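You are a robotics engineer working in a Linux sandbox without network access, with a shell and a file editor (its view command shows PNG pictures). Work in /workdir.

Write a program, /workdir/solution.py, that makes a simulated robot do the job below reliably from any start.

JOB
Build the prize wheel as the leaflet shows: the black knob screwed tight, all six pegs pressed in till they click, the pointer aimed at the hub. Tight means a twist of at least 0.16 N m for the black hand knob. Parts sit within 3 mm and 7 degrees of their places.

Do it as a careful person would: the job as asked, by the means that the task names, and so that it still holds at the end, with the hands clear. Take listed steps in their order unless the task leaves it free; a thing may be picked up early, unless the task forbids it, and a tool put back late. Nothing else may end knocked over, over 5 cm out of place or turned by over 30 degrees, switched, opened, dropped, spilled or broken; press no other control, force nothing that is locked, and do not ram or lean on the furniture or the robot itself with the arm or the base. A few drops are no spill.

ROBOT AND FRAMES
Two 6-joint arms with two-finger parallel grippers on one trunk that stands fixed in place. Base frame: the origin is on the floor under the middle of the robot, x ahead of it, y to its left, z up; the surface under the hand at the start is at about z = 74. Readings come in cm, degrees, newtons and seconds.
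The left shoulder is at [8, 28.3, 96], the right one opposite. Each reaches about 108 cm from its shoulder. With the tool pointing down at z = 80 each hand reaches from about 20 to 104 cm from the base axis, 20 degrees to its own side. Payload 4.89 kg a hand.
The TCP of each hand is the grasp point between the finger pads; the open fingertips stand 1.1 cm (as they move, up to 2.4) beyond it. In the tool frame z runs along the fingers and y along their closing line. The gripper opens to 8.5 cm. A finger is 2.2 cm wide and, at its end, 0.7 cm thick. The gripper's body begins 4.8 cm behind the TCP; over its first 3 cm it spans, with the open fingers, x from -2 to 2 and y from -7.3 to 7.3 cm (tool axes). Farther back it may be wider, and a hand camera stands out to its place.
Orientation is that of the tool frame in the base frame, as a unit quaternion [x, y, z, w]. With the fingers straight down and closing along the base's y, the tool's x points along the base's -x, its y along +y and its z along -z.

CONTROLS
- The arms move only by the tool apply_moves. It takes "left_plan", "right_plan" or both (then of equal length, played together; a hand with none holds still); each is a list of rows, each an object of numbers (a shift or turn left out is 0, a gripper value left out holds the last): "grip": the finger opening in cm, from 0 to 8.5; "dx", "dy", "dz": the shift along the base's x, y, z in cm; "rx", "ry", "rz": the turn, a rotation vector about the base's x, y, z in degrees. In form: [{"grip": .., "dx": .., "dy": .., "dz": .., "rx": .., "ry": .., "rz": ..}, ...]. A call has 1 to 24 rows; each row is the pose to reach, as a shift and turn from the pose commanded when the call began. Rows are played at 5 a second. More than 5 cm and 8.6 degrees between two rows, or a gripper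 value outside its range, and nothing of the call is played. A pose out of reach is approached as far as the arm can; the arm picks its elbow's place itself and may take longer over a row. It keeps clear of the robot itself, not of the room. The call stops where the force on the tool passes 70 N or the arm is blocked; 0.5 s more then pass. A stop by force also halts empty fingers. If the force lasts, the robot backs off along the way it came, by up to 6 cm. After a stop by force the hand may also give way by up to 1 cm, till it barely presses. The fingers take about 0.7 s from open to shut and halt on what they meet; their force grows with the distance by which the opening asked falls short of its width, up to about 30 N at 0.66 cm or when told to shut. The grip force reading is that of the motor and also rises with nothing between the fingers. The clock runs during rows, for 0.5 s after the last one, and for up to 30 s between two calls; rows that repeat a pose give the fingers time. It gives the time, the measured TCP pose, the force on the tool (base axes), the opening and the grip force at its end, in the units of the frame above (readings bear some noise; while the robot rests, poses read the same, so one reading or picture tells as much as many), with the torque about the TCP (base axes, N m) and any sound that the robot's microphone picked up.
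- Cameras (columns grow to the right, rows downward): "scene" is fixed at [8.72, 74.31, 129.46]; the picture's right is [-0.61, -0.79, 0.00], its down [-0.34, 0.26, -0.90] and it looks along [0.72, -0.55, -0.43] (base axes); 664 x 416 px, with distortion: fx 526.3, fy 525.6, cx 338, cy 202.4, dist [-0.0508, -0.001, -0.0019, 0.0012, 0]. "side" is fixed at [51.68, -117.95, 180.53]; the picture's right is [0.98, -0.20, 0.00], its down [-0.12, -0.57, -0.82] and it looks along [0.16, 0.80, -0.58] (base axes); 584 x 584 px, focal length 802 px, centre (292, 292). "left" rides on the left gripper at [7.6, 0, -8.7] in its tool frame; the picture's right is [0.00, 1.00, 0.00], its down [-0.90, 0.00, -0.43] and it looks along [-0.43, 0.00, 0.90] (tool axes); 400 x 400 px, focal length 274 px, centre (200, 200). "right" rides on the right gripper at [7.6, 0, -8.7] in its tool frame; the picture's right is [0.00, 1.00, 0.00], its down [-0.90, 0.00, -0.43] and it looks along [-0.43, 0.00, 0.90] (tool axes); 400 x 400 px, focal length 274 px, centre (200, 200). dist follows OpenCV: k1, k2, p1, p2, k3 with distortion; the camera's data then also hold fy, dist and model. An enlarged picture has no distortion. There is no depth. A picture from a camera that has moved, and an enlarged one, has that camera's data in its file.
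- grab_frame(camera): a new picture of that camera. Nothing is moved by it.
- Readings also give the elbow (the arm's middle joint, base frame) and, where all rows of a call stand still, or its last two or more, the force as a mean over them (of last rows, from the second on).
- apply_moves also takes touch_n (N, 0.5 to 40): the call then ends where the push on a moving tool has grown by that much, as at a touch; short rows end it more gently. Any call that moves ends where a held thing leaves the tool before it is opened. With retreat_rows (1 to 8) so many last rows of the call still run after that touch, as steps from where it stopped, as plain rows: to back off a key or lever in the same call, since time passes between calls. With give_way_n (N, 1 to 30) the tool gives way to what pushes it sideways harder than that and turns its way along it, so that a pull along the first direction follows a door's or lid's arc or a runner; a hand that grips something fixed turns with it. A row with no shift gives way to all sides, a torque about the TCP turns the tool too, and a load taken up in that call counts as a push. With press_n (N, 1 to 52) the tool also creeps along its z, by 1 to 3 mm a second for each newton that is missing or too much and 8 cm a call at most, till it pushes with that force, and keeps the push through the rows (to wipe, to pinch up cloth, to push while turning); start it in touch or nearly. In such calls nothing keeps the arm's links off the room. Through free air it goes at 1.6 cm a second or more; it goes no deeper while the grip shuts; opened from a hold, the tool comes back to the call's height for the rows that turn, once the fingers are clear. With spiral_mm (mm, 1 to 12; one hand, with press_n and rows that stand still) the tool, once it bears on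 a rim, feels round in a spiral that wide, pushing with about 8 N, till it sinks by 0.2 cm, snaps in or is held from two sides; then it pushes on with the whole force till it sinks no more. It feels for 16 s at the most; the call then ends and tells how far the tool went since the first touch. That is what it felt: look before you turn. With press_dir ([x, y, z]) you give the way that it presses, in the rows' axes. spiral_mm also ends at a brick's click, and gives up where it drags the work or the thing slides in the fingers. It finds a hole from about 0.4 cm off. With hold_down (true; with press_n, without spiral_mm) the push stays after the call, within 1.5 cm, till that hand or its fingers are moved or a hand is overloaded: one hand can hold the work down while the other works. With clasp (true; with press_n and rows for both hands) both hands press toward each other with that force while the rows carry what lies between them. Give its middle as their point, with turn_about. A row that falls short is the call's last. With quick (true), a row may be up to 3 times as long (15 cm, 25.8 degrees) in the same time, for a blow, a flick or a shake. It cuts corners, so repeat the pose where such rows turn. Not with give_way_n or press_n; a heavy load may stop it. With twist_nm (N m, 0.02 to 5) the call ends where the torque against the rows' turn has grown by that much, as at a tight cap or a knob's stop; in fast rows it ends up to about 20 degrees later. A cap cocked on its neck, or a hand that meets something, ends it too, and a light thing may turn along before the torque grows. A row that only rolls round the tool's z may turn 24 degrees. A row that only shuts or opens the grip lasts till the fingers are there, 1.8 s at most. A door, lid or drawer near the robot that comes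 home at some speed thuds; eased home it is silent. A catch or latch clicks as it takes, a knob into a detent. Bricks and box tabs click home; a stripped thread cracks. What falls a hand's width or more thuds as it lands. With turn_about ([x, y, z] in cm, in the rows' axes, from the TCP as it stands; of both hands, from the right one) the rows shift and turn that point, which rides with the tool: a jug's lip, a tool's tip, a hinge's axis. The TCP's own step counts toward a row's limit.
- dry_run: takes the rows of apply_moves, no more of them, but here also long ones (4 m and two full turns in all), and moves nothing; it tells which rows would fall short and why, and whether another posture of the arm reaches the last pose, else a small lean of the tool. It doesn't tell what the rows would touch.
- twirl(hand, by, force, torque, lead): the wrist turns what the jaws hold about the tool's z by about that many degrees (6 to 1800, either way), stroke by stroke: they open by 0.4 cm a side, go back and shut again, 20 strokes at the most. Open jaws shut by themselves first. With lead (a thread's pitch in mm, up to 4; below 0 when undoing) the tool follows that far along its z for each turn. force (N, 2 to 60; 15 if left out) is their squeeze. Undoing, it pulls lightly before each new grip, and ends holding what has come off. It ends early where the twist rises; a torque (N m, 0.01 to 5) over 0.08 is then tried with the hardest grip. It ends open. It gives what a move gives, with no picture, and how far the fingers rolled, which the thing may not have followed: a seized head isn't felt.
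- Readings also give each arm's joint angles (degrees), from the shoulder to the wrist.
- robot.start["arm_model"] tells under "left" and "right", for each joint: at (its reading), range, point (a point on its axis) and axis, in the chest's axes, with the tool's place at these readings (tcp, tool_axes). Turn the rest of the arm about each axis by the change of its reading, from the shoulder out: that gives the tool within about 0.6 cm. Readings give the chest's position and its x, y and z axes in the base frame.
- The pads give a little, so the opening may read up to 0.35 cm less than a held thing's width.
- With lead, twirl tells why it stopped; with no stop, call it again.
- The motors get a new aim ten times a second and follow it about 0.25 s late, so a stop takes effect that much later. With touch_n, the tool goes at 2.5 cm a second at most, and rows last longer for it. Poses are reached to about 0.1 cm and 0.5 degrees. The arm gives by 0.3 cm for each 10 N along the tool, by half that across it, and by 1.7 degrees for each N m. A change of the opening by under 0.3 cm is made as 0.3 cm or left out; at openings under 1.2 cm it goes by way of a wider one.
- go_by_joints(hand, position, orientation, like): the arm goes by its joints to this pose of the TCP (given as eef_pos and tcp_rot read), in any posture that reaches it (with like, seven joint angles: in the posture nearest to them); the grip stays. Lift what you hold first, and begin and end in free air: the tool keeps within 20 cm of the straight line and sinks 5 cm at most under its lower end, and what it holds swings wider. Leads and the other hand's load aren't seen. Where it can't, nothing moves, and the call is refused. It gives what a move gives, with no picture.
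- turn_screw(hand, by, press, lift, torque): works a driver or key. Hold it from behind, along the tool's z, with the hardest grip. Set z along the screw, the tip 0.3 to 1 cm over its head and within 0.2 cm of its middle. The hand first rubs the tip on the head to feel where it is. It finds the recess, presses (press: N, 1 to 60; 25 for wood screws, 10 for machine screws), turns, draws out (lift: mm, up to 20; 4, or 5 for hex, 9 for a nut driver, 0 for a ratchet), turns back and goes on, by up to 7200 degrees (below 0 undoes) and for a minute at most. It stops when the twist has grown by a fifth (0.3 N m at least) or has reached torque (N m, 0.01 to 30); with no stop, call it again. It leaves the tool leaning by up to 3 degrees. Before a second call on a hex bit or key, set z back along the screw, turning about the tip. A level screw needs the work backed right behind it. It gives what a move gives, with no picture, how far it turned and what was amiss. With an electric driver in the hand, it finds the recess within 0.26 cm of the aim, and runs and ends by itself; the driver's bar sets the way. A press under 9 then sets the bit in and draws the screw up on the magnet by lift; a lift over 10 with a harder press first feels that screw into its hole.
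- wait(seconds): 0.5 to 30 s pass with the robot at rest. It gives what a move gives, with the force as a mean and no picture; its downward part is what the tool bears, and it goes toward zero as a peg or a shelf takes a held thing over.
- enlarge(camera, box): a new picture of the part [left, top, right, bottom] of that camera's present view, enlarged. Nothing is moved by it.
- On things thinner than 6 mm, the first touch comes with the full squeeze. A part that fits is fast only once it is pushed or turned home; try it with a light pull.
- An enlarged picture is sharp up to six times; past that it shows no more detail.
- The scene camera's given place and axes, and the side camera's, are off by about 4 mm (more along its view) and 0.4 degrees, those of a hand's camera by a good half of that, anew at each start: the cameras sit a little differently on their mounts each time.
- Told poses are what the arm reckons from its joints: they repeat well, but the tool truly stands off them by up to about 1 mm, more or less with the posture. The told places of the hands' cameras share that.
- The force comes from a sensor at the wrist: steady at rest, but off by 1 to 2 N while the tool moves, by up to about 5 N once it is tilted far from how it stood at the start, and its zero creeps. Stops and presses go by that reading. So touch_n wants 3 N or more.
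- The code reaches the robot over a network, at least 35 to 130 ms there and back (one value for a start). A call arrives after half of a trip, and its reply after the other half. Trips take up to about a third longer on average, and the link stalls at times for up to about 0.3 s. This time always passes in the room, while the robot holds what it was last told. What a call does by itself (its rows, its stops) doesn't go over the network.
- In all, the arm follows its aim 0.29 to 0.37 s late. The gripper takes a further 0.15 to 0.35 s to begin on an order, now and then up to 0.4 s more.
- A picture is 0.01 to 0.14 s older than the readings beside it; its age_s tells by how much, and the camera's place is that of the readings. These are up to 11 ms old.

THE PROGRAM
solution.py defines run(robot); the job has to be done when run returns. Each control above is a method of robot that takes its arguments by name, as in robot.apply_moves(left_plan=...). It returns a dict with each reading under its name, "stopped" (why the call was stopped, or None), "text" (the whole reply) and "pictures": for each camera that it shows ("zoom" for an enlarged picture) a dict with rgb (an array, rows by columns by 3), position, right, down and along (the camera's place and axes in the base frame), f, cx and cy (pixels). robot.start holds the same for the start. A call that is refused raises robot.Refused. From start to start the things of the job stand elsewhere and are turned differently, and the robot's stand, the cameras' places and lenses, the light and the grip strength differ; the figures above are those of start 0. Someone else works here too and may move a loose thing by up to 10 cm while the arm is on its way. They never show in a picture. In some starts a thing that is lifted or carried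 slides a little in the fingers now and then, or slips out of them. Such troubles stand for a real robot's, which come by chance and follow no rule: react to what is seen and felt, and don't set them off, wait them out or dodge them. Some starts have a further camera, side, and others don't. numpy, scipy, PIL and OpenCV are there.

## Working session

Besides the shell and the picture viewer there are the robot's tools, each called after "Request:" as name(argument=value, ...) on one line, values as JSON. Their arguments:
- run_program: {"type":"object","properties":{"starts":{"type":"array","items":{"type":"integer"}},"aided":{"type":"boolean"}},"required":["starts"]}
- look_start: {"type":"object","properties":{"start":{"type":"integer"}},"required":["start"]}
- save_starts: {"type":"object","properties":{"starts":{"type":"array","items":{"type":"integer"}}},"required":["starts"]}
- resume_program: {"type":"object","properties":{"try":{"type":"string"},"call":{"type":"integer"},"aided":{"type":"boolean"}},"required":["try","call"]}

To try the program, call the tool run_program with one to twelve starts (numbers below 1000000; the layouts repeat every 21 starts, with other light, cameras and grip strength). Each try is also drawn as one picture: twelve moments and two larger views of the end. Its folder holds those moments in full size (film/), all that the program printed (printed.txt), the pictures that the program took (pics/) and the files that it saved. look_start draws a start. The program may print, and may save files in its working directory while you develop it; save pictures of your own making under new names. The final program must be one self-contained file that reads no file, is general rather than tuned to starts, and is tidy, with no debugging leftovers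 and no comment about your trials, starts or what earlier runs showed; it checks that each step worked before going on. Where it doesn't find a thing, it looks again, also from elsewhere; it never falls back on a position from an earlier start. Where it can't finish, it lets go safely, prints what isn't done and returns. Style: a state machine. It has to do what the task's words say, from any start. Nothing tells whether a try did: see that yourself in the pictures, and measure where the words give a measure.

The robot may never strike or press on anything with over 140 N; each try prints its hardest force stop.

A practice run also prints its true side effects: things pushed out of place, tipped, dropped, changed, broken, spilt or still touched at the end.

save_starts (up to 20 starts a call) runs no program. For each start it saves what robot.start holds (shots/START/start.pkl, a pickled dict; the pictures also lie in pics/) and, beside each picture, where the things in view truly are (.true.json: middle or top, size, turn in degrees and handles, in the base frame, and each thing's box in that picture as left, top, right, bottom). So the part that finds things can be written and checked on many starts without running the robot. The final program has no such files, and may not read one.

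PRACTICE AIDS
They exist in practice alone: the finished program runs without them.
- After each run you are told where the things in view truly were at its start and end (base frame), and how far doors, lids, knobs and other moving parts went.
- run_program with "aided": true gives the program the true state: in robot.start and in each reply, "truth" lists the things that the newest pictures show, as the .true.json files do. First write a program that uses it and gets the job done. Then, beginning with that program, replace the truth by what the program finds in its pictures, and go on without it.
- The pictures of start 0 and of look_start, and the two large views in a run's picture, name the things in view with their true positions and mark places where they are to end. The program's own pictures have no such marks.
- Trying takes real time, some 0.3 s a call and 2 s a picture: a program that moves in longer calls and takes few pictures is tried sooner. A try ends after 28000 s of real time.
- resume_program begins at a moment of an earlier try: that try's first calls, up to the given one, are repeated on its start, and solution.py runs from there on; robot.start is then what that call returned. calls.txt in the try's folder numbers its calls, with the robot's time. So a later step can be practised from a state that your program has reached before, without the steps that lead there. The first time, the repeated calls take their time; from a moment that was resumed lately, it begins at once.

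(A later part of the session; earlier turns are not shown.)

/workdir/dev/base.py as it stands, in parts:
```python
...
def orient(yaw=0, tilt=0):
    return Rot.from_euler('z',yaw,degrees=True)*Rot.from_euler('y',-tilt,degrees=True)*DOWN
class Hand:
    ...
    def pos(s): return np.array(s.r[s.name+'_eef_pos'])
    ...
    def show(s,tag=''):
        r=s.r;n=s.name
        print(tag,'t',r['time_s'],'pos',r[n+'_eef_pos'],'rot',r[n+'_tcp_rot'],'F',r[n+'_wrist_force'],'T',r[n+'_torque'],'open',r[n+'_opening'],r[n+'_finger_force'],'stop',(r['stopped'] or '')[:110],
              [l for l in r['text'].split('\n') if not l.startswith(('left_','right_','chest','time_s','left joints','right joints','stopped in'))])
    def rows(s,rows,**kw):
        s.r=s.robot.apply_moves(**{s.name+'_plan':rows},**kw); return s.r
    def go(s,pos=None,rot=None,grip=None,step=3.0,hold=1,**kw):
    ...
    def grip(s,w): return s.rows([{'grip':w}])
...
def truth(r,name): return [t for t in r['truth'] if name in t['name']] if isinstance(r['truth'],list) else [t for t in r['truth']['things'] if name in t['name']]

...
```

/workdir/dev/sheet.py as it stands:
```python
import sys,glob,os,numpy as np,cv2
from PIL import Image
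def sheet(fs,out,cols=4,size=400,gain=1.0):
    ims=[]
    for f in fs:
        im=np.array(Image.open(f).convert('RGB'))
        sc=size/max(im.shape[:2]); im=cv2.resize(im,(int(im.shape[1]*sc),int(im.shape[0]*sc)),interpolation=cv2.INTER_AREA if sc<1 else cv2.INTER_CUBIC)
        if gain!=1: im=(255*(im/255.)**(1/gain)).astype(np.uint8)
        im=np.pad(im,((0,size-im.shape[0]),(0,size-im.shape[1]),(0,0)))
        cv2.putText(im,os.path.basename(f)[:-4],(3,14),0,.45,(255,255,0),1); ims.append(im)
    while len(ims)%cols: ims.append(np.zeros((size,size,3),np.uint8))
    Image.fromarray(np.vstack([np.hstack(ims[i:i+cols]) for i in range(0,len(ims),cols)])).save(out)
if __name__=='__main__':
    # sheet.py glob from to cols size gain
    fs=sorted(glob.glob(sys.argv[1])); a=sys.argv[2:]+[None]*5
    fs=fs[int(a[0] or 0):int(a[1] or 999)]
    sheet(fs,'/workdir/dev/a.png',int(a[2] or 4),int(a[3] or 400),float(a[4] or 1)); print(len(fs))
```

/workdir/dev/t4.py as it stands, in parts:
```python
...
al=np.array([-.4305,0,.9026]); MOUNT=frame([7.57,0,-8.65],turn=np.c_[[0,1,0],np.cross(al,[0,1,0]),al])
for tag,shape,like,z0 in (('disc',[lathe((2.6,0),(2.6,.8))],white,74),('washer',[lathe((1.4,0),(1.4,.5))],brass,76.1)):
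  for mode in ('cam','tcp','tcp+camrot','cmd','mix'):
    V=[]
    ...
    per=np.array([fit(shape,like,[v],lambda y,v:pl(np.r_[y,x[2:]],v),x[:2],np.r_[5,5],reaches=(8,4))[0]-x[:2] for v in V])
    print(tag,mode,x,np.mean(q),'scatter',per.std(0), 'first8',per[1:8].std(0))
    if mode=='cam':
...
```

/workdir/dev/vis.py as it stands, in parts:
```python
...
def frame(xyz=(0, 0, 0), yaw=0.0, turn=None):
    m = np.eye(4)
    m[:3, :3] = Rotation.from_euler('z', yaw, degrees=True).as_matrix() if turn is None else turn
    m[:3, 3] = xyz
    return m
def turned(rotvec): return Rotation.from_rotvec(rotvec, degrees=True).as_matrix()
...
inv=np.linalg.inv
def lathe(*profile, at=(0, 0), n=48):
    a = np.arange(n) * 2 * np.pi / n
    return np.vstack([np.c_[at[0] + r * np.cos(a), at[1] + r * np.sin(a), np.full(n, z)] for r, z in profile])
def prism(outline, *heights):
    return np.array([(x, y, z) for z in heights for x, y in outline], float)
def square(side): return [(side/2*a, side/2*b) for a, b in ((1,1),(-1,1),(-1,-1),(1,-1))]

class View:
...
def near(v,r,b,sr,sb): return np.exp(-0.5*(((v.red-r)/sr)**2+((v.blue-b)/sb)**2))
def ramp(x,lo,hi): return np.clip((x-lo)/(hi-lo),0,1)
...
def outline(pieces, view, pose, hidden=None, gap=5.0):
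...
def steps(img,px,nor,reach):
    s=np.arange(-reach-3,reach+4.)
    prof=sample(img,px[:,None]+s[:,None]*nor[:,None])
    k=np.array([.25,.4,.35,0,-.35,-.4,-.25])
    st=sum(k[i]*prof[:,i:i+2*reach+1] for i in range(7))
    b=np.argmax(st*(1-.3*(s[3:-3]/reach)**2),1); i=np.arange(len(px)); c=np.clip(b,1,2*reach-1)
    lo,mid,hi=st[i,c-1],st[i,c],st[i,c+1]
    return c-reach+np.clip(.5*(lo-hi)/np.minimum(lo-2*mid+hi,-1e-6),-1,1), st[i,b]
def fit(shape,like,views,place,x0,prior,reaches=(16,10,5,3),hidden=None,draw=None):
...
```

```bash
cd /workdir; cat > dev/t5.py <<'E'
import sys; sys.path.insert(0,'dev')
from vis import *
import pickle, json
from PIL import Image
np.set_printoptions(precision=3,suppress=True,linewidth=200)
s=pickle.load(open('shots/0/start.pkl','rb'))
def tab(h):
    im=s['pictures'][h]['rgb'].astype(float); g=(im[...,1]>im[...,0]*1.1)&(im[...,1]>35); g[300:]=0; return np.median(im[g],0)
al=np.array([-.4305,0,.9026]); MOUNT=frame([7.57,0,-8.65],turn=np.c_[[0,1,0],np.cross(al,[0,1,0]),al])
CAL={'left':MOUNT,'right':MOUNT}
def V(n,h):
    f='runs/004_start0/pics/%03d_zoom'%n; p=json.load(open(f+'.json')); p['rgb']=np.array(Image.open(f+'.png').convert('RGB'))
    v=View(p,tab(h)); v.tool=v.eye@inv(MOUNT); v.eye=v.tool@CAL[h]; return v
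D=[]
for h,ns,shape,like,p in (('left',(3,7,11),[lathe((2.6,0),(2.6,.8))],white,[66.5,35.2,74]),('right',(90,94,98),[lathe((1.4,0),(1.4,.5))],brass,[88.5,-11.5,76.1])):
    pl=lambda x,v: inv(v.tool@frame(x[3:6])@MOUNT@frame(turn=turned(x[6:9])))@frame(x[:3])
    x,q,G=fit(shape,like,[V(n,h) for n in ns],pl,np.r_[p,np.zeros(6)],np.r_[5,5,.005,[.3]*3,[.2]*3],reaches=(40,25,12,8,5)); print(h,x,q)
    CAL[h]=frame(x[3:6])@MOUNT@frame(turn=turned(x[6:9]))
def F(tag,ns,h,shape,like,x0,prior,reaches=(30,16,10,5,3,3),show=1):
    # x = xyz,yaw, shape params ; shape params act through refits by finite differences
    vs=[V(n,h) for n in ns]; x=np.array(x0,float); imgs=[like(v) for v in vs]
    pl=lambda x,v: inv(v.eye)@frame(x[:3],x[3])
    for reach in reaches:
        data=[]
        for v,img in zip(vs,imgs):
            pts,px,nor=outline(shape(x[4:]),v,pl(x,v)); off,st=steps(img,px,nor,reach); data.append((v,px+off[:,None]*nor,nor,ramp(st,.1,.4),px))
        from scipy.spatial import cKDTree
        def res(y):
            o=[]
            for v,t,nor,w,px0 in data:
                pts,px,n2=outline(shape(y[4:]),v,pl(y,v),gap=1.5); i=cKDTree(px).query(px0)[1]; o.append(((px[i]-t)*n2[i]).sum(1)*w)
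            return np.r_[np.concatenate(o),(y-x0)/prior]
        x=least_squares(res,x,loss='cauchy',f_scale=max(1,reach/4),diff_step=None,x_scale=np.minimum(prior,1),max_nfev=15,jac=lambda y:np.array([(res(y+e)-res(y-e))/(2*e.sum()) for e in np.diag([.01,.01,.01,.3]+[.01]*(len(y)-4))]).T).x
    print(tag,x,'rms',np.median(np.abs(res(x))))
    for v,t,nor,w,_ in data[:show]:
        im=v.rgb.copy()
        for a in outline(shape(x[4:]),v,pl(x,v))[1]: cv2.circle(im,tuple(np.int32((a-.5)*16)),14,(0,255,255),-1,shift=4)
        for a,c in zip(t,w):
            if c>.3: cv2.circle(im,tuple(np.int32((a-.5)*16)),8,(255,0,0),-1,shift=4)
        D.append(im)
    return x
def star(r,a,z):
    t=np.radians(np.arange(0,360,7.5)); o=np.c_[np.cos(t),np.sin(t)]*(r+a*np.cos(6*t))[:,None]
    return [prism([(0,0),o[i],o[(i+1)%48],o[(i+2)%48]],z) for i in range(0,48,2)]
def star2(r,a,z):
    t=np.radians(np.arange(0,360,7.5)); o=np.c_[np.cos(t),np.sin(t)]*(r+a*np.cos(6*t))[:,None]
    return [prism([-.2*o[i],o[i],o[(i+1)%48],o[(i+2)%48]],z) for i in range(0,48,2)]
dark=lambda v: ramp(-(v.light-np.median(v.light)),.35,1.1)
big=np.r_[5,5,5,100]
F('knob',(15,19,23),'left',lambda s:star2(s[0],s[1],0),lambda v:near(v,.22,.17,.1,.1),[68.5,12.1,76.5,-141,1.65,.12],np.r_[big,1,1])
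F('hub',(31,35,39),'left',lambda s:[lathe((s[0],s[1]),(s[0],2.7),(s[0]-.1,2.8))],lambda v:near(v,.57,-.45,.12,.25),[85.4,54.4,74,0,1.8,1.0],np.r_[5,5,.003,1,1,1])
F('hubhole',(31,35,39),'left',lambda s:[lathe((s[0],0))],dark,[85.4,54.4,76.7,0,.62],np.r_[big,1])
F('wheelholes',(28,),'left',lambda s:[lathe((s[1],0),at=s[0]*np.array([np.cos(a),np.sin(a)])) for a in np.radians(np.arange(6)*60)],lambda v:ramp(-v.light,0,1.),[85.4,54.4,75.0,4,7.6,.33],np.r_[5,5,.003,100,1,1],reaches=(6,4,3))
F('wheelrim',(28,),'left',lambda s:[lathe((s[0],0),n=96)],lambda v:ramp(v.light,0,.6),[85.4,54.4,75.0,4,8.8],np.r_[5,5,.003,100,1],reaches=(6,4,3))
F('hole',(42,),'left',lambda s:[lathe((s[0],0))],dark,[77.8,53.85,75.0,4,.33],np.r_[5,5,.003,100,1])
F('socket',(61,65,69),'left',lambda s:[prism(square(s[0]),0)],dark,[83.5,9.4,76,-108,1.45],np.r_[big,1])
F('stud',(50,54,58),'left',lambda s:[lathe((s[0],-1.),(s[0],-s[1]),(s[0]-s[1],0))],lambda v:near(v,.23,.1,.1,.11),[87,20.2,81.2,0,.4,.08],np.r_[5,5,.003,1,1,1])
def drop(s): 
    return [np.vstack([lathe((s[0],0),n=96),lathe((s[2],0),at=(s[1],0))])]
F('base',(47,),'left',drop,lambda v:ramp(v.red,.15,.4),[87,20.2,76,-108,10,11.4,2.4],np.r_[5,5,.003,100,1,1,1],reaches=(10,6,4,3))
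F('peg',(76,80,84),'right',lambda s:[lathe((s[0],0),(s[0],2.2-s[1]),((s[0]+s[2])/2+.06,2.2-s[1]*.4),(s[2],2.2))],lambda v:near(v,.2,.13,.09,.1),[71.2,-8,75.6,0,.65,.35,.35],np.r_[big,1,1,1])
def arrow(s):
    tip,sh,hw,w,tail,notch=s
    return [prism(o,0,1.0) for o in ([(-tip,0),(-sh,hw),(-sh,-hw)],[(-sh-.3,w),(tail,w),(notch,0),(-sh-.3,-w)][:],[(-sh-.3,-w),(tail,-w),(notch,0),(-sh-.3,w)])]
F('pointer',(101,105,109),'right',arrow,lambda v:ramp(v.red,.6,1.1),[88.5,-6.5,76.1,0,3.0,1.0,1.4,1.1,2.1,1.6],np.r_[.003,5,5,100,[1]*6])
F('pointer hole',(101,105,109),'right',lambda s:[prism(square(s[0]),0)],dark,[88.5,-6.5,77.1,0,1.2],np.r_[big,1])
F('post',(112,116,120),'right',lambda s:[prism(square(2),0,s[0]),np.vstack([prism(square(s[1]),s[0],3.8-s[2]),prism(square(s[1]-2*s[2]),3.8)])],lambda v:ramp(-v.blue,.15,.35),[88.5,-1.3,76.1,0,2.6,1.1,.12],np.r_[big,1,1,1],show=2)
while len(D)%5: D.append(D[0]*0)
Image.fromarray(np.vstack([np.hstack(D[i:i+5]) for i in range(0,len(D),5)])).save('dev/a.png')
E
python3 dev/t5.py
```

```text
left [66.56  35.108 74.    -0.2    0.017  0.288  0.078  0.013  0.046] [0.9858234418681591, 1.0, 0.9586120412864706]
right [ 88.514 -11.492  76.1     0.427  -0.211  -0.862   0.167  -0.062  -0.154] [0.8934874465228105, 0.916030534351145, 0.8922027402963393]
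knob [  68.588   12.029   76.375 -140.757    1.657   -0.131] rms 0.5951865053871115
hub [85.45  54.312 73.998  0.322  1.667  1.042] rms 0.4235108297611685
hubhole [85.447 54.322 76.675 13.735  0.612] rms 0.3247507498555885
wheelholes [85.483 54.305 75.     4.266  7.379  0.279] rms 0.18281106545198653
wheelrim [85.52  54.304 75.     3.426  8.815] rms 0.07856948992575497Traceback (most recent call last):
  File "/workdir/dev/t5.py", line 55, in <module>
    F('hole',(42,),'left',lambda s:[lathe((s[0],0))],dark,[77.8,53.85,75.0,4,.33],np.r_[5,5,.003,100,1])
    ~^^^^^^^^^^^^^^^^^^^^^^^^^^^^^^^^^^^^^^^^^^^^^^^^^^^^^^^^^^^^^^^^^^^^^^^^^^^^^^^^^^^^^^^^^^^^^^^^^^^
  File "/workdir/dev/t5.py", line 33, in F
    x=least_squares(res,x,loss='cauchy',f_scale=max(1,reach/4),diff_step=None,x_scale=np.minimum(prior,1),max_nfev=15,jac=lambda y:np.array([(res(y+e)-res(y-e))/(2*e.sum()) for e in np.diag([.01,.01,.01,.3]+[.01]*(len(y)-4))]).T).x
      ~~~~~~~~~~~~~^^^^^^^^^^^^^^^^^^^^^^^^^^^^^^^^^^^^^^^^^^^^^^^^^^^^^^^^^^^^^^^^^^^^^^^^^^^^^^^^^^^^^^^^^^^^^^^^^^^^^^^^^^^^^^^^^^^^^^^^^^^^^^^^^^^^^^^^^^^^^^^^^^^^^^^^^^^^^^^^^^^^^^^^^^^^^^^^^^^^^^^^^^^^^^^^^^^^^^^^^^^^^^^^^^
    return func(*args, **kwargs)
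    result = trf(vector_fun.fun, vector_fun.jac, x0, f0, J0, lb, ub, ftol, xtol,
                 gtol, max_nfev, x_scale, loss_function, tr_solver,
                 tr_options.copy(), verbose, callback=callback_wrapped)
    return trf_no_bounds(
        fun, jac, x0, f0, J0, ftol, xtol, gtol, max_nfev, x_scale,
        loss_function, tr_solver, tr_options, verbose, callback=callback)
    f_new = fun(x_new)
    self._update_fun()
    ~~~~~~~~~~~~~~~~^^
    self.f = self.fun_wrapped(xp_copy(self.x))
             ~~~~~~~~~~~~~~~~^^^^^^^^^^^^^^^^^
    return np.atleast_1d(self.fun(x))
                         ~~~~~~~~^^^
    return self.f(x, *self.args, **self.kwargs)
           ~~~~~~^^^^^^^^^^^^^^^^^^^^^^^^^^^^^^
  File "/workdir/dev/t5.py", line 31, in res
    pts,px,n2=outline(shape(y[4:]),v,pl(y,v),gap=1.5); i=cKDTree(px).query(px0)[1]; o.append(((px[i]-t)*n2[i]).sum(1)*w)
                                                                                               ~~^^^
IndexError: index 0 is out of bounds for axis 0 with size 0
```

View /workdir/dev/a.png

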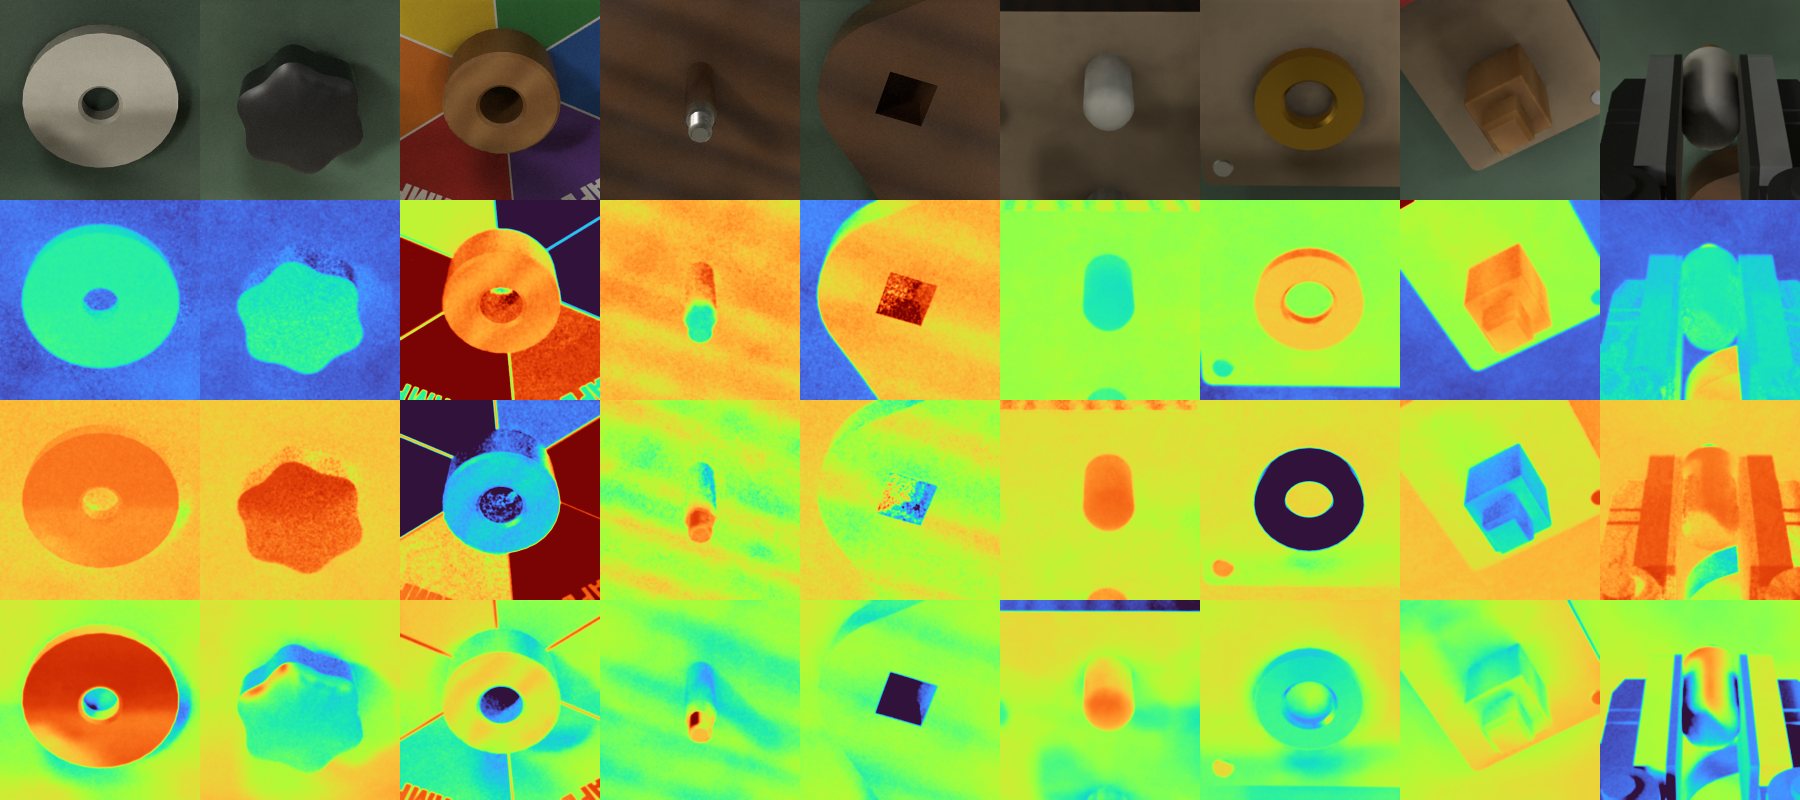

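```bash
cd /workdir; python3 - <<'E'
s=open('dev/t4.py').read()
s=s.replace("for tag,shape,like,z0 in (('disc',[lathe((2.6,0),(2.6,.8))],white,74),('washer',[lathe((1.4,0),(1.4,.5))],brass,76.1)):","for tag,shape,like,z0 in [('washer',[lathe((r,0),(r,h))],brass,76.1) for r in (1.3,1.325,1.35,1.375,1.4) for h in (.4,.5)]:").replace("('cam','tcp','tcp+camrot','cmd','mix')","('tcp+camrot',)").replace("print(tag,mode,","print(shape[0][-1],")
exec(s)
E
python3 - <<'E'
s=open('/workdir/dev/t5.py').read()
s=s.replace("[lathe((1.4,0),(1.4,.5))],brass","[lathe((1.325,0),(1.325,.5))],brass").replace("np.r_[5,5,.005,[.3]*3,[.2]*3]","np.r_[5,5,.005,.3,.3,.3 if h=='left' else .02,[.2]*3]").replace("[77.8,53.85,75.0,4,.33]","[78.1,53.75,75.0,4,.3]")
open('/workdir/dev/t5.py','w').write(s)
E
python3 dev/t5.py 2>&1 | tail -20
```

```text
[ 1.289 -0.17   0.4  ] [ 83.52  -21.422  76.802  -0.946  -0.051   0.047   2.187   0.17   -0.439] 0.5761240338405076 scatter [0.031 0.046] first8 [0.003 0.004]
[ 1.289 -0.17   0.5  ] [ 83.521 -21.42   76.609  -0.701  -0.026   0.138   1.406   0.083  -0.184] 0.5821325115405352 scatter [0.028 0.039] first8 [0.004 0.004]
[ 1.314 -0.173  0.4  ] [ 83.52  -21.42   76.607  -0.726  -0.037   0.09    1.707   0.117  -0.292] 0.6081432340850503 scatter [0.028 0.028] first8 [0.003 0.004]
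[ 1.314 -0.173  0.5  ] [ 83.519 -21.419  76.443  -0.499  -0.008   0.152   1.005   0.012  -0.087] 0.6329094392530731 scatter [0.022 0.027] first8 [0.003 0.004]
[ 1.338 -0.176  0.4  ] [ 83.518 -21.42   76.422  -0.484  -0.008   0.147   1.122   0.009  -0.063] 0.6547421204315295 scatter [0.023 0.017] first8 [0.003 0.004]
[ 1.338 -0.176  0.5  ] [ 83.517 -21.418  76.282  -0.299   0.002   0.161   0.625  -0.029  -0.032] 0.7266521442876342 scatter [0.018 0.015] first8 [0.003 0.005]
[ 1.363 -0.179  0.4  ] [ 83.515 -21.418  76.276  -0.263   0.011   0.166   0.62   -0.065   0.012] 0.7258743831805787 scatter [0.019 0.009] first8 [0.003 0.004]
[ 1.363 -0.179  0.5  ] [ 83.513 -21.418  76.132  -0.089   0.017   0.168   0.2    -0.088   0.043] 0.8005205965947098 scatter [0.015 0.008] first8 [0.003 0.005]
[ 1.388 -0.183  0.4  ] [ 83.511 -21.417  76.172  -0.033   0.008   0.15    0.084  -0.057   0.006] 0.7561427631985005 scatter [0.014 0.007] first8 [0.003 0.004]
[ 1.388 -0.183  0.5  ] [ 83.511 -21.417  75.988   0.119   0.022   0.166  -0.207  -0.11    0.042] 0.8189768850996804 scatter [0.014 0.009] first8 [0.004 0.004]
left [66.56  35.108 74.    -0.2    0.017  0.288  0.078  0.013  0.046] [0.9858234418681591, 1.0, 0.9586120412864706]
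right [ 88.514 -11.491  76.1     0.094  -0.198  -0.13   -0.172  -0.066  -0.138] [0.8939393939393939, 0.916030534351145, 0.9058422381512056]
knob [  68.588   12.029   76.375 -140.757    1.657   -0.131] rms 0.5951865053871115
hub [85.45  54.312 73.998  0.322  1.667  1.042] rms 0.4235108297611685
hubhole [85.447 54.322 76.675 13.735  0.612] rms 0.3247507498555885
wheelholes [85.483 54.305 75.     4.266  7.379  0.279] rms 0.18281106545198653
wheelrim [85.52  54.304 75.     3.426  8.815] rms 0.07856948992575497
hole [78.06  53.785 75.    11.513  0.306] rms 0.15214030350801883
socket [  83.538    9.498   75.996 -108.223    1.423] rms 0.30162875009879253
stud [87.089 20.135 80.847 -0.019  0.457  0.005] rms 0.9885500711808792
base [  87.083   20.122   76.    -108.449    9.979   10.989    2.723] rms 0.19566178798896144
peg [71.212 -7.993 75.678 -5.078  0.622  0.488  0.259] rms 0.3215339992418663
pointer [88.499 -6.505 76.241  0.034  2.772  1.071  1.319  1.041  2.068  1.6  ] rms 0.35237075441959576
pointer hole [88.485 -6.503 77.203  0.03   1.075] rms 0.13564076194348862
post [88.528 -1.309 76.431  0.095  1.994  1.074  0.599] rms 0.5947984228685186
```

```bash
cd /workdir; python3 - <<'E'
s=open('/workdir/dev/t5.py').read()
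s=s.replace("[lathe((1.325,0),(1.325,.5))],brass","[lathe((1.4,0),(1.4,.5))],brass").replace(".3 if h=='left' else .02",".5").replace("[88.5,-1.3,76.1,0,2.6,1.1,.12],np.r_[big,1,1,1]","[88.5,-1.3,76.1,0,2.6,1.1,.12],np.r_[big,1,.01,.01]").replace("[87,20.2,81.2,0,.4,.08],np.r_[5,5,.003,1,1,1]","[87.09,20.13,81.2,0,.4,.08],np.r_[5,5,.003,1,1,1]").replace("(s[0],-1.),(s[0],-s[1])","(s[0],-.9),(.6,-1.1),(s[0],-s[1])")
open('/workdir/dev/t5.py','w').write(s)
E
python3 dev/t5.py 2>&1 | tail -8; python3 -c "
from PIL import Image
im=Image.open('/workdir/dev/a.png'); im.resize((im.width*4//5,im.height*4//5),Image.LANCZOS).save('/workdir/dev/a.png')"
```

```text
hole [78.06  53.785 75.    11.566  0.306] rms 0.15578440678121558
socket [  83.538    9.498   75.996 -108.222    1.423] rms 0.3009963290098354
stud [87.156 20.118 81.201 -0.033  0.399  0.333] rms 0.8701602599247557
base [  87.083   20.121   76.    -108.449    9.979   10.988    2.724] rms 0.1967097670750293
peg [71.212 -7.995 75.559 -5.073  0.656  0.387  0.368] rms 0.3018030521807985
pointer [88.5   -6.504 76.056  0.049  2.92   1.114  1.403  1.108  2.209  1.719] rms 0.27068833256816177
pointer hole [88.502 -6.501 77.042  0.019  1.133] rms 0.13394053794593078
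post [88.51  -1.299 76.064 -0.033  2.507  1.098  0.207] rms 0.5034000670478436
```

View /workdir/dev/a.png

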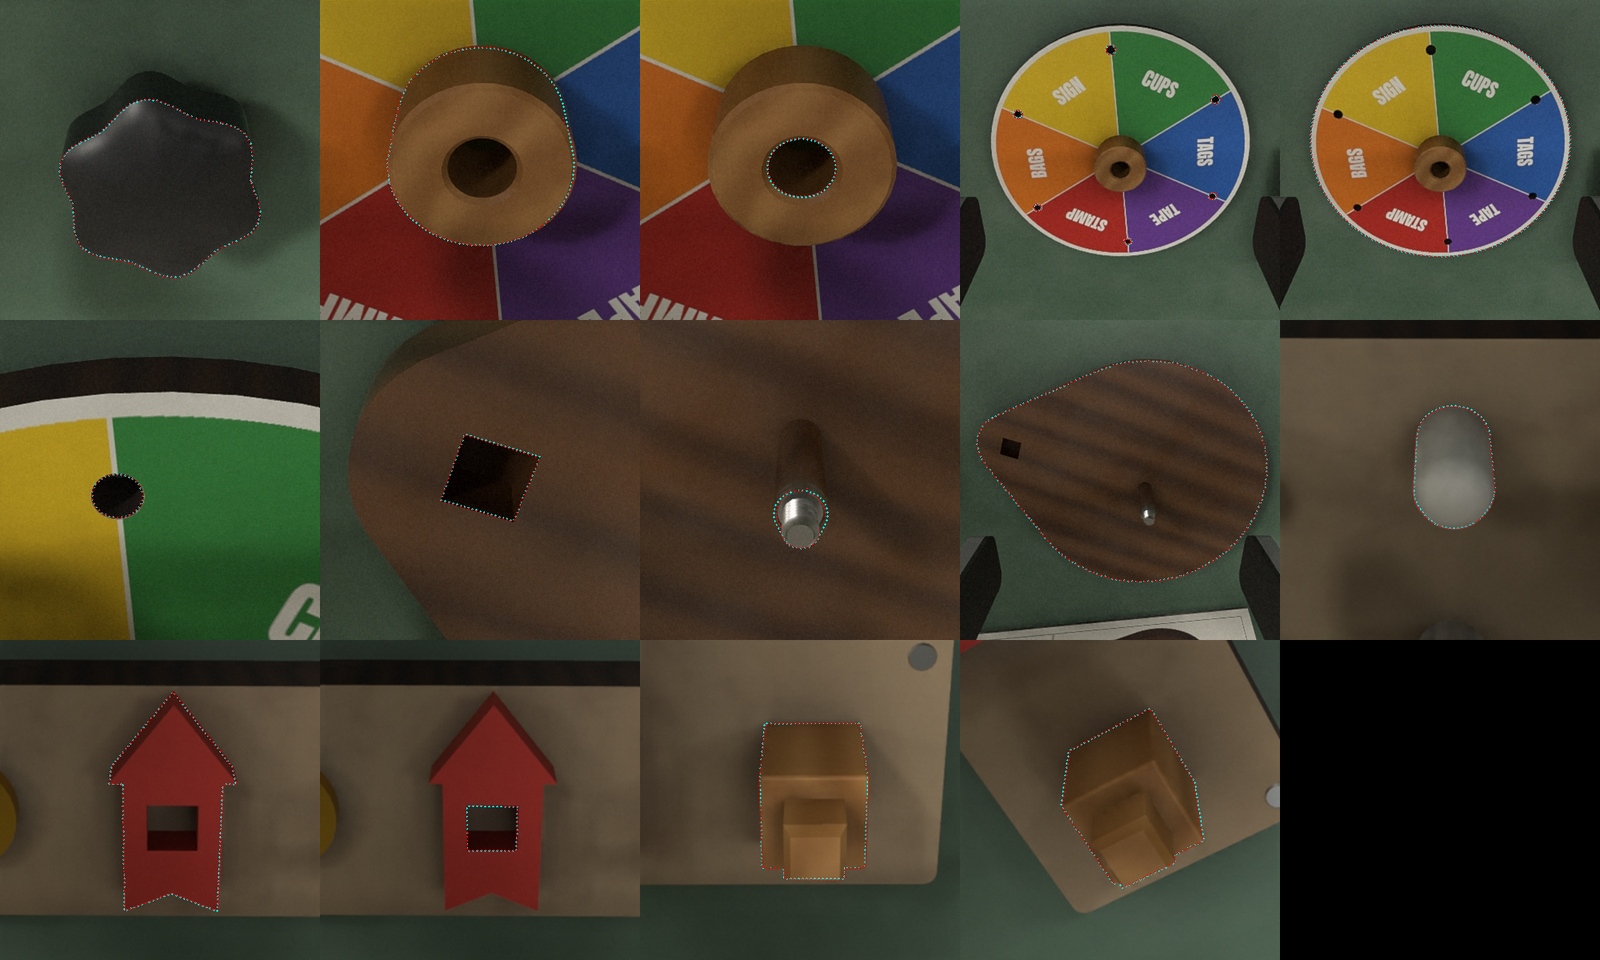

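```bash
cd /workdir; cat dev/base.py > solution.py; cat >> solution.py <<'E'
def run(robot):
    L=Hand(robot,'left'); R=Hand(robot,'right')
    T=lambda n:[np.array(t['centre']) for t in truth(robot.start,n)]
    def now(n):
        r=robot.grab_frame(camera='scene'); print('   truth',[(t['name'][-8:],t['centre'],t['yaw'],t['tilt']) for t in r['truth'] if any(k in t['name'] for k in n)])
    R.go([62,-12,86],orient(0),grip=2); L.go([62,32,95],orient(-90,64.5)); L.frame(); R.show(); R.go(rot=orient(90)); L.frame(); R.grip(8.5); L.frame(); R.go(rot=orient(0))
    L.go([65,35,95],orient(0)); R.go([60,-35,100])
    b=truth(robot.start,'base')[0]; u=np.array([np.cos(np.radians(b['yaw'])),np.sin(np.radians(b['yaw']))]); ax=np.array(b['centre'][:2])-1.88*u
    def pick(H,p,z,w,yaw=0,op=1.5):
        H.go([p[0],p[1],86],orient(yaw),grip=min(8.5,w+op)); H.go([p[0],p[1],z+tip(w)+2]); H.go([p[0],p[1],z+tip(w)],step=.5); H.grip(0); H.show('gripped')
        H.go([p[0],p[1],86],step=1.5); H.show('lifted'); H.frame()
    def put(H,zs,w,start):
        H.go([ax[0],ax[1],86]); H.go([ax[0],ax[1],start+tip(w)]); H.go([ax[0],ax[1],start+tip(w)]); H.frame()
        H.go([ax[0],ax[1],zs+tip(w)-.2],step=.25,touch_n=4,hold=0); H.show('down (seat %.2f)'%(zs+tip(w)))
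        if H.pos[2]>zs+tip(w)+.2:
            H.rows([{}]*2,press_n=8,spiral_mm=4); H.show('spiral')
            H.go([H.pos[0],H.pos[1],zs+tip(w)-.2],step=.25,touch_n=4,hold=0); H.show('down again')
    pick(L,T('disc')[0],74.15,5.2); put(L,76.15,5.2,81.8); L.grip(6.5); L.go(L.pos+[0,0,8]); now(['disc','base']); L.frame()
    pick(L,T('rainbow')[0],75.25,3.4); put(L,78.05,3.4,83.0); L.grip(5); L.go(L.pos+[0,0,6]); now(['rainbow','base']); L.frame()
    L.go([60,35,100])
    pick(R,T('washer')[0],76.18,2.8); put(R,79.68,2.8,81.8); R.grip(4); R.go(R.pos+[0,0,4]); now(['washer','base']); R.frame(); R.go([60,-35,100])
    k=truth(robot.start,'knob')[0]; yaw=(k['yaw']+30+30)%60-30
    pick(L,k['centre'],75.3,3.3,yaw); now(['knob']); L.go([ax[0],ax[1],87]); L.go([ax[0],ax[1],85.2]); L.go([ax[0],ax[1],83.5],step=.15,touch_n=4,hold=0); L.show('knob on'); now(['knob'])
    for i in range(3):
        L.r=robot.twirl(hand='left',by=1800,lead=1.25,torque=.24); L.show('twirl'); now(['knob','base','rainbow','washer']); L.frame()
        if 'twist' in L.r['text'] : break
    L.grip(5); L.go(L.pos+[0,0,5]); L.frame()
E
```

```text
(no output)
```

Request:
run_program(starts=[7], aided=true)

```text
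start 7: the program ran to its end; ended at 194 s after 86 calls; force stops 0; side effects: none; picture: runs/006_start7/film.png
truly, at the start (base frame, cm): walnut wheel base middle [80.5, -1.0, 77.6], turned -96.0 degrees; white bearing disc middle [74.6, 37.6, 74.4], turned -179.0 degrees; rainbow wheel middle [91.2, 30.7, 75.4], turned -140.0 degrees; thick brass washer middle [88.5, -26.5, 76.3], turned -90.0 degrees; square pointer post middle [88.5, -16.3, 77.3], turned -90.0 degrees; red pointer middle [88.1, -21.5, 76.6], turned 0.0 degrees; white wheel peg middle [71.2, -18.4, 76.2], turned -90.0 degrees; white wheel peg middle [75.8, -18.4, 76.2], turned -90.0 degrees; white wheel peg middle [71.2, -23.0, 76.2], turned -90.0 degrees; white wheel peg middle [75.8, -23.0, 76.2], turned -90.0 degrees; white wheel peg middle [71.2, -27.6, 76.2], turned -90.0 degrees; white wheel peg middle [75.8, -27.6, 76.2], turned -90.0 degrees; black hand knob middle [65.0, -5.4, 75.3], turned -46.0 degrees
truly, at the end (base frame, cm): walnut wheel base middle [79.8, -0.4, 77.6], turned -98.0 degrees; white bearing disc middle [80.1, 1.5, 76.4], turned 180.0 degrees; rainbow wheel middle [89.4, -3.8, 77.3], turned -138.0 degrees; thick brass washer middle [80.1, 1.5, 77.0], turned -94.0 degrees; square pointer post middle [88.5, -16.3, 77.3], turned -90.0 degrees; red pointer middle [88.1, -21.5, 76.6], turned 0.0 degrees; white wheel peg middle [71.2, -18.4, 76.2], turned -90.0 degrees; white wheel peg middle [75.8, -18.4, 76.2], turned -90.0 degrees; white wheel peg middle [71.2, -23.0, 76.2], turned -90.0 degrees; white wheel peg middle [75.8, -23.0, 76.2], turned -90.0 degrees; white wheel peg middle [71.2, -27.6, 76.2], turned -90.0 degrees; white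 wheel peg middle [75.8, -27.6, 76.2], turned -90.0 degrees; black hand knob middle [85.8, -2.7, 79.4], turned -88.0 degrees; leaflet middle [116.0, 1.8, 87.3], turned -93.0 degrees
al t 135.8 pos [80.03, 1.5, 79.18] rot [-0.001, 1.0, 0.001, -0.002] F [0.3, -0.6, 0.8] T [-0.08, -0.09, 0.01] open 2.81 38.7 stop stopped in row 2 (right hand): it sank and bears again, or is held from two sides; the commanded pose is now t ['the right tool went since the first touch: [-0.7, 0.62, -4.37]']
down again t 138.8 pos [80.05, 1.5, 81.77] rot [-0.001, 1.0, 0.002, -0.002] F [0.1, -0.1, 0.1] T [-0.01, 0.02, -0.01] open 2.81 37.4 stop  []
   truth [('eel base', [79.8, -0.4, 77.6], -98.0, 0), ('s washer', [80.1, 1.5, 77.0], -94.0, 0)]
gripped t 155.0 pos [65.03, -5.38, 77.54] rot [0.138, 0.99, 0.001, -0.001] F [-0.8, -0.7, 0.5] T [0.11, -0.1, 0.01] open 3.51 37.9 stop  []
lifted t 157.1 pos [65.01, -5.38, 86.01] rot [0.138, 0.99, 0.002, -0.001] F [0.0, -0.8, -0.7] T [0.1, -0.01, -0.02] open 3.51 37.5 stop  []
   truth [('and knob', [65.0, -5.4, 83.8], -46.0, 0)]
knob on t 162.7 pos [80.7, 0.88, 84.68] rot [0.138, 0.99, 0.002, -0.001] F [0.7, -0.4, 0.3] T [0.04, 0.11, 0.02] open 3.51 37.8 stop stopped in row 8 (left hand): the force on the tool changed by as much as was asked; the commanded pose now li []
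   truth [('and knob', [80.7, 0.9, 82.5], -46.0, 0)]
twirl t 185.7 pos [80.65, 0.86, 84.39] rot [-0.123, 0.992, -0.002, 0.001] F [-0.6, 0.0, -0.2] T [-0.03, -0.07, 0.0] open 0.0 29.5 stop the grip shut on nothing ['fingers rolled: 150.0', 'strokes: 2', 'stopped: the grip shut on nothing']
   truth [('eel base', [79.8, -0.4, 77.6], -98.0, 0), ('ow wheel', [89.4, -3.8, 77.3], -138.0, 12), ('s washer', [80.1, 1.5, 77.0], -94.0, 0), ('and knob', [85.8, -2.7, 79.4], -88.0, 102)]
twirl t 188.1 pos [80.65, 0.86, 84.39] rot [-0.123, 0.992, -0.002, 0.001] F [-0.4, 0.0, -0.2] T [-0.03, -0.05, 0.0] open 0.0 29.8 stop the jaws are shut, and hold nothing ['fingers rolled: 0.0', 'strokes: 0', 'stopped: the jaws are shut, and hold nothing']
   truth [('eel base', [79.8, -0.4, 77.6], -98.0, 0), ('ow wheel', [89.4, -3.8, 77.3], -138.0, 12), ('s washer', [80.1, 1.5, 77.0], -94.0, 0), ('and knob', [85.8, -2.7, 79.4], -88.0, 102)]
twirl t 190.5 pos [80.65, 0.86, 84.39] rot [-0.123, 0.992, -0.002, 0.001] F [-0.5, -0.1, -0.2] T [-0.01, -0.07, 0.0] open 0.0 29.5 stop the jaws are shut, and hold nothing ['fingers rolled: 0.0', 'strokes: 0', 'stopped: the jaws are shut, and hold nothing']
   truth [('eel base', [79.8, -0.4, 77.6], -98.0, 0), ('ow wheel', [89.4, -3.8, 77.3], -138.0, 12), ('s washer', [80.1, 1.5, 77.0], -94.0, 0), ('and knob', [85.8, -2.7, 79.4], -88.0, 102)]
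```

```bash
cd /workdir; cat runs/006_start7/printed.txt | cut -c1-420 | head -24; python3 dev/sheet.py 'runs/006_start7/pics/*[tt].png' 2 30 4 400
```

```text
 t 2.9 pos [61.97, -12.02, 85.99] rot [0.0, 1.0, 0.0, 0.002] F [0.0, -0.2, -0.2] T [0.02, -0.01, 0.0] open 1.97 0.0 stop  []
gripped t 29.5 pos [74.66, 37.58, 76.2] rot [-0.001, 1.0, 0.002, 0.001] F [-0.1, 0.3, 0.3] T [-0.05, 0.0, 0.01] open 5.19 37.9 stop  []
lifted t 31.8 pos [74.6, 37.58, 85.92] rot [-0.001, 1.0, 0.001, -0.002] F [0.4, -0.5, -0.1] T [0.05, 0.05, 0.01] open 5.19 37.2 stop  []
down (seat 78.16) t 41.1 pos [80.72, 0.87, 81.13] rot [-0.001, 1.0, 0.001, 0.0] F [0.3, -0.2, -0.2] T [0.01, 0.0, 0.0] open 5.19 37.5 stop stopped in row 14 (left hand): the force on the tool changed by as much as was asked; the commanded pose now l []
spiral t 58.8 pos [80.09, 1.58, 78.04] rot [0.007, 1.0, 0.0, -0.001] F [-6.2, -5.7, 8.7] T [0.02, 0.01, 0.04] open 5.19 37.4 stop  ['the left tool went since the first touch: [-0.64, 0.7, -0.13]']
down again t 59.7 pos [80.11, 1.59, 78.04] rot [0.007, 1.0, 0.0, -0.001] F [-7.3, -7.0, 9.0] T [0.05, -0.02, 0.05] open 5.19 37.9 stop  []
   truth [('eel base', [79.7, -0.4, 77.6], -98.0, 0), ('ing disc', [80.0, 1.6, 76.4], -180.0, 0)]
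gripped t 71.9 pos [91.15, 30.73, 77.5] rot [0.003, 1.0, -0.001, -0.001] F [-0.6, 0.1, 0.3] T [-0.14, -0.1, -0.02] open 3.31 37.3 stop  []
lifted t 74.0 pos [91.17, 30.65, 85.97] rot [0.003, 1.0, -0.001, -0.001] F [0.0, 0.4, -2.0] T [-0.08, -0.02, -0.01] open 3.31 37.3 stop  []
down (seat 80.31) t 81.2 pos [80.74, 0.86, 84.66] rot [0.003, 1.0, -0.001, -0.001] F [-0.1, 0.1, 0.0] T [-0.01, -0.03, 0.01] open 3.31 37.2 stop stopped in row 5 (left hand): the force on the tool changed by as much as was asked; the commanded pose now li []
spiral t 98.5 pos [80.83, 0.92, 84.62] rot [0.0, 1.0, 0.0, -0.002] F [-2.6, -1.1, 6.2] T [-0.03, 0.04, 0.0] open 3.28 35.4 stop  ['the left tool went since the first touch: [0.07, 0.07, -0.04]']
down again t 99.6 pos [80.86, 0.92, 84.6] rot [0.0, 1.0, 0.001, -0.002] F [0.6, -0.2, 0.3] T [0.01, -0.04, -0.01] open 3.28 35.8 stop stopped in row 3 (left hand): the force on the tool changed by as much as was asked; the commanded pose now li []
   truth [('eel base', [79.7, -0.3, 77.6], -98.0, 0), ('ow wheel', [89.1, -3.7, 77.3], -138.0, 13)]
gripped t 114.9 pos [88.53, -26.49, 78.5] rot [-0.001, 1.0, -0.003, -0.001] F [0.0, -0.2, -0.1] T [0.02, 0.02, 0.03] open 2.81 37.6 stop  []
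lifted t 117.0 pos [88.45, -26.49, 85.99] rot [-0.001, 1.0, -0.003, -0.001] F [-0.6, -0.5, 0.3] T [0.05, -0.05, 0.02] open 2.81 38.0 stop  []
down (seat 82.00) t 124.0 pos [80.74, 0.89, 83.55] rot [0.0, 1.0, -0.001, -0.001] F [-1.1, 0.5, 1.4] T [-0.11, -0.11, 0.01] open 2.81 37.3 stop stopped in row 5 (right hand): the force on the tool changed by as much as was asked; the commanded pose now l []
spiral t 135.8 pos [80.03, 1.5, 79.18] rot [-0.001, 1.0, 0.001, -0.002] F [0.3, -0.6, 0.8] T [-0.08, -0.09, 0.01] open 2.81 38.7 stop stopped in row 2 (right hand): it sank and bears again, or is held from two sides; the commanded pose is now t ['the right tool went since the first touch: [-0.7, 0.62, -4.37]']
down again t 138.8 pos [80.05, 1.5, 81.77] rot [-0.001, 1.0, 0.002, -0.002] F [0.1, -0.1, 0.1] T [-0.01, 0.02, -0.01] open 2.81 37.4 stop  []
   truth [('eel base', [79.8, -0.4, 77.6], -98.0, 0), ('s washer', [80.1, 1.5, 77.0], -94.0, 0)]
gripped t 155.0 pos [65.03, -5.38, 77.54] rot [0.138, 0.99, 0.001, -0.001] F [-0.8, -0.7, 0.5] T [0.11, -0.1, 0.01] open 3.51 37.9 stop  []
lifted t 157.1 pos [65.01, -5.38, 86.01] rot [0.138, 0.99, 0.002, -0.001] F [0.0, -0.8, -0.7] T [0.1, -0.01, -0.02] open 3.51 37.5 stop  []
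   truth [('and knob', [65.0, -5.4, 83.8], -46.0, 0)]
knob on t 162.7 pos [80.7, 0.88, 84.68] rot [0.138, 0.99, 0.002, -0.001] F [0.7, -0.4, 0.3] T [0.04, 0.11, 0.02] open 3.51 37.8 stop stopped in row 8 (left hand): the force on the tool changed by as much as was asked; the commanded pose now li []
   truth [('and knob', [80.7, 0.9, 82.5], -46.0, 0)]
17
```

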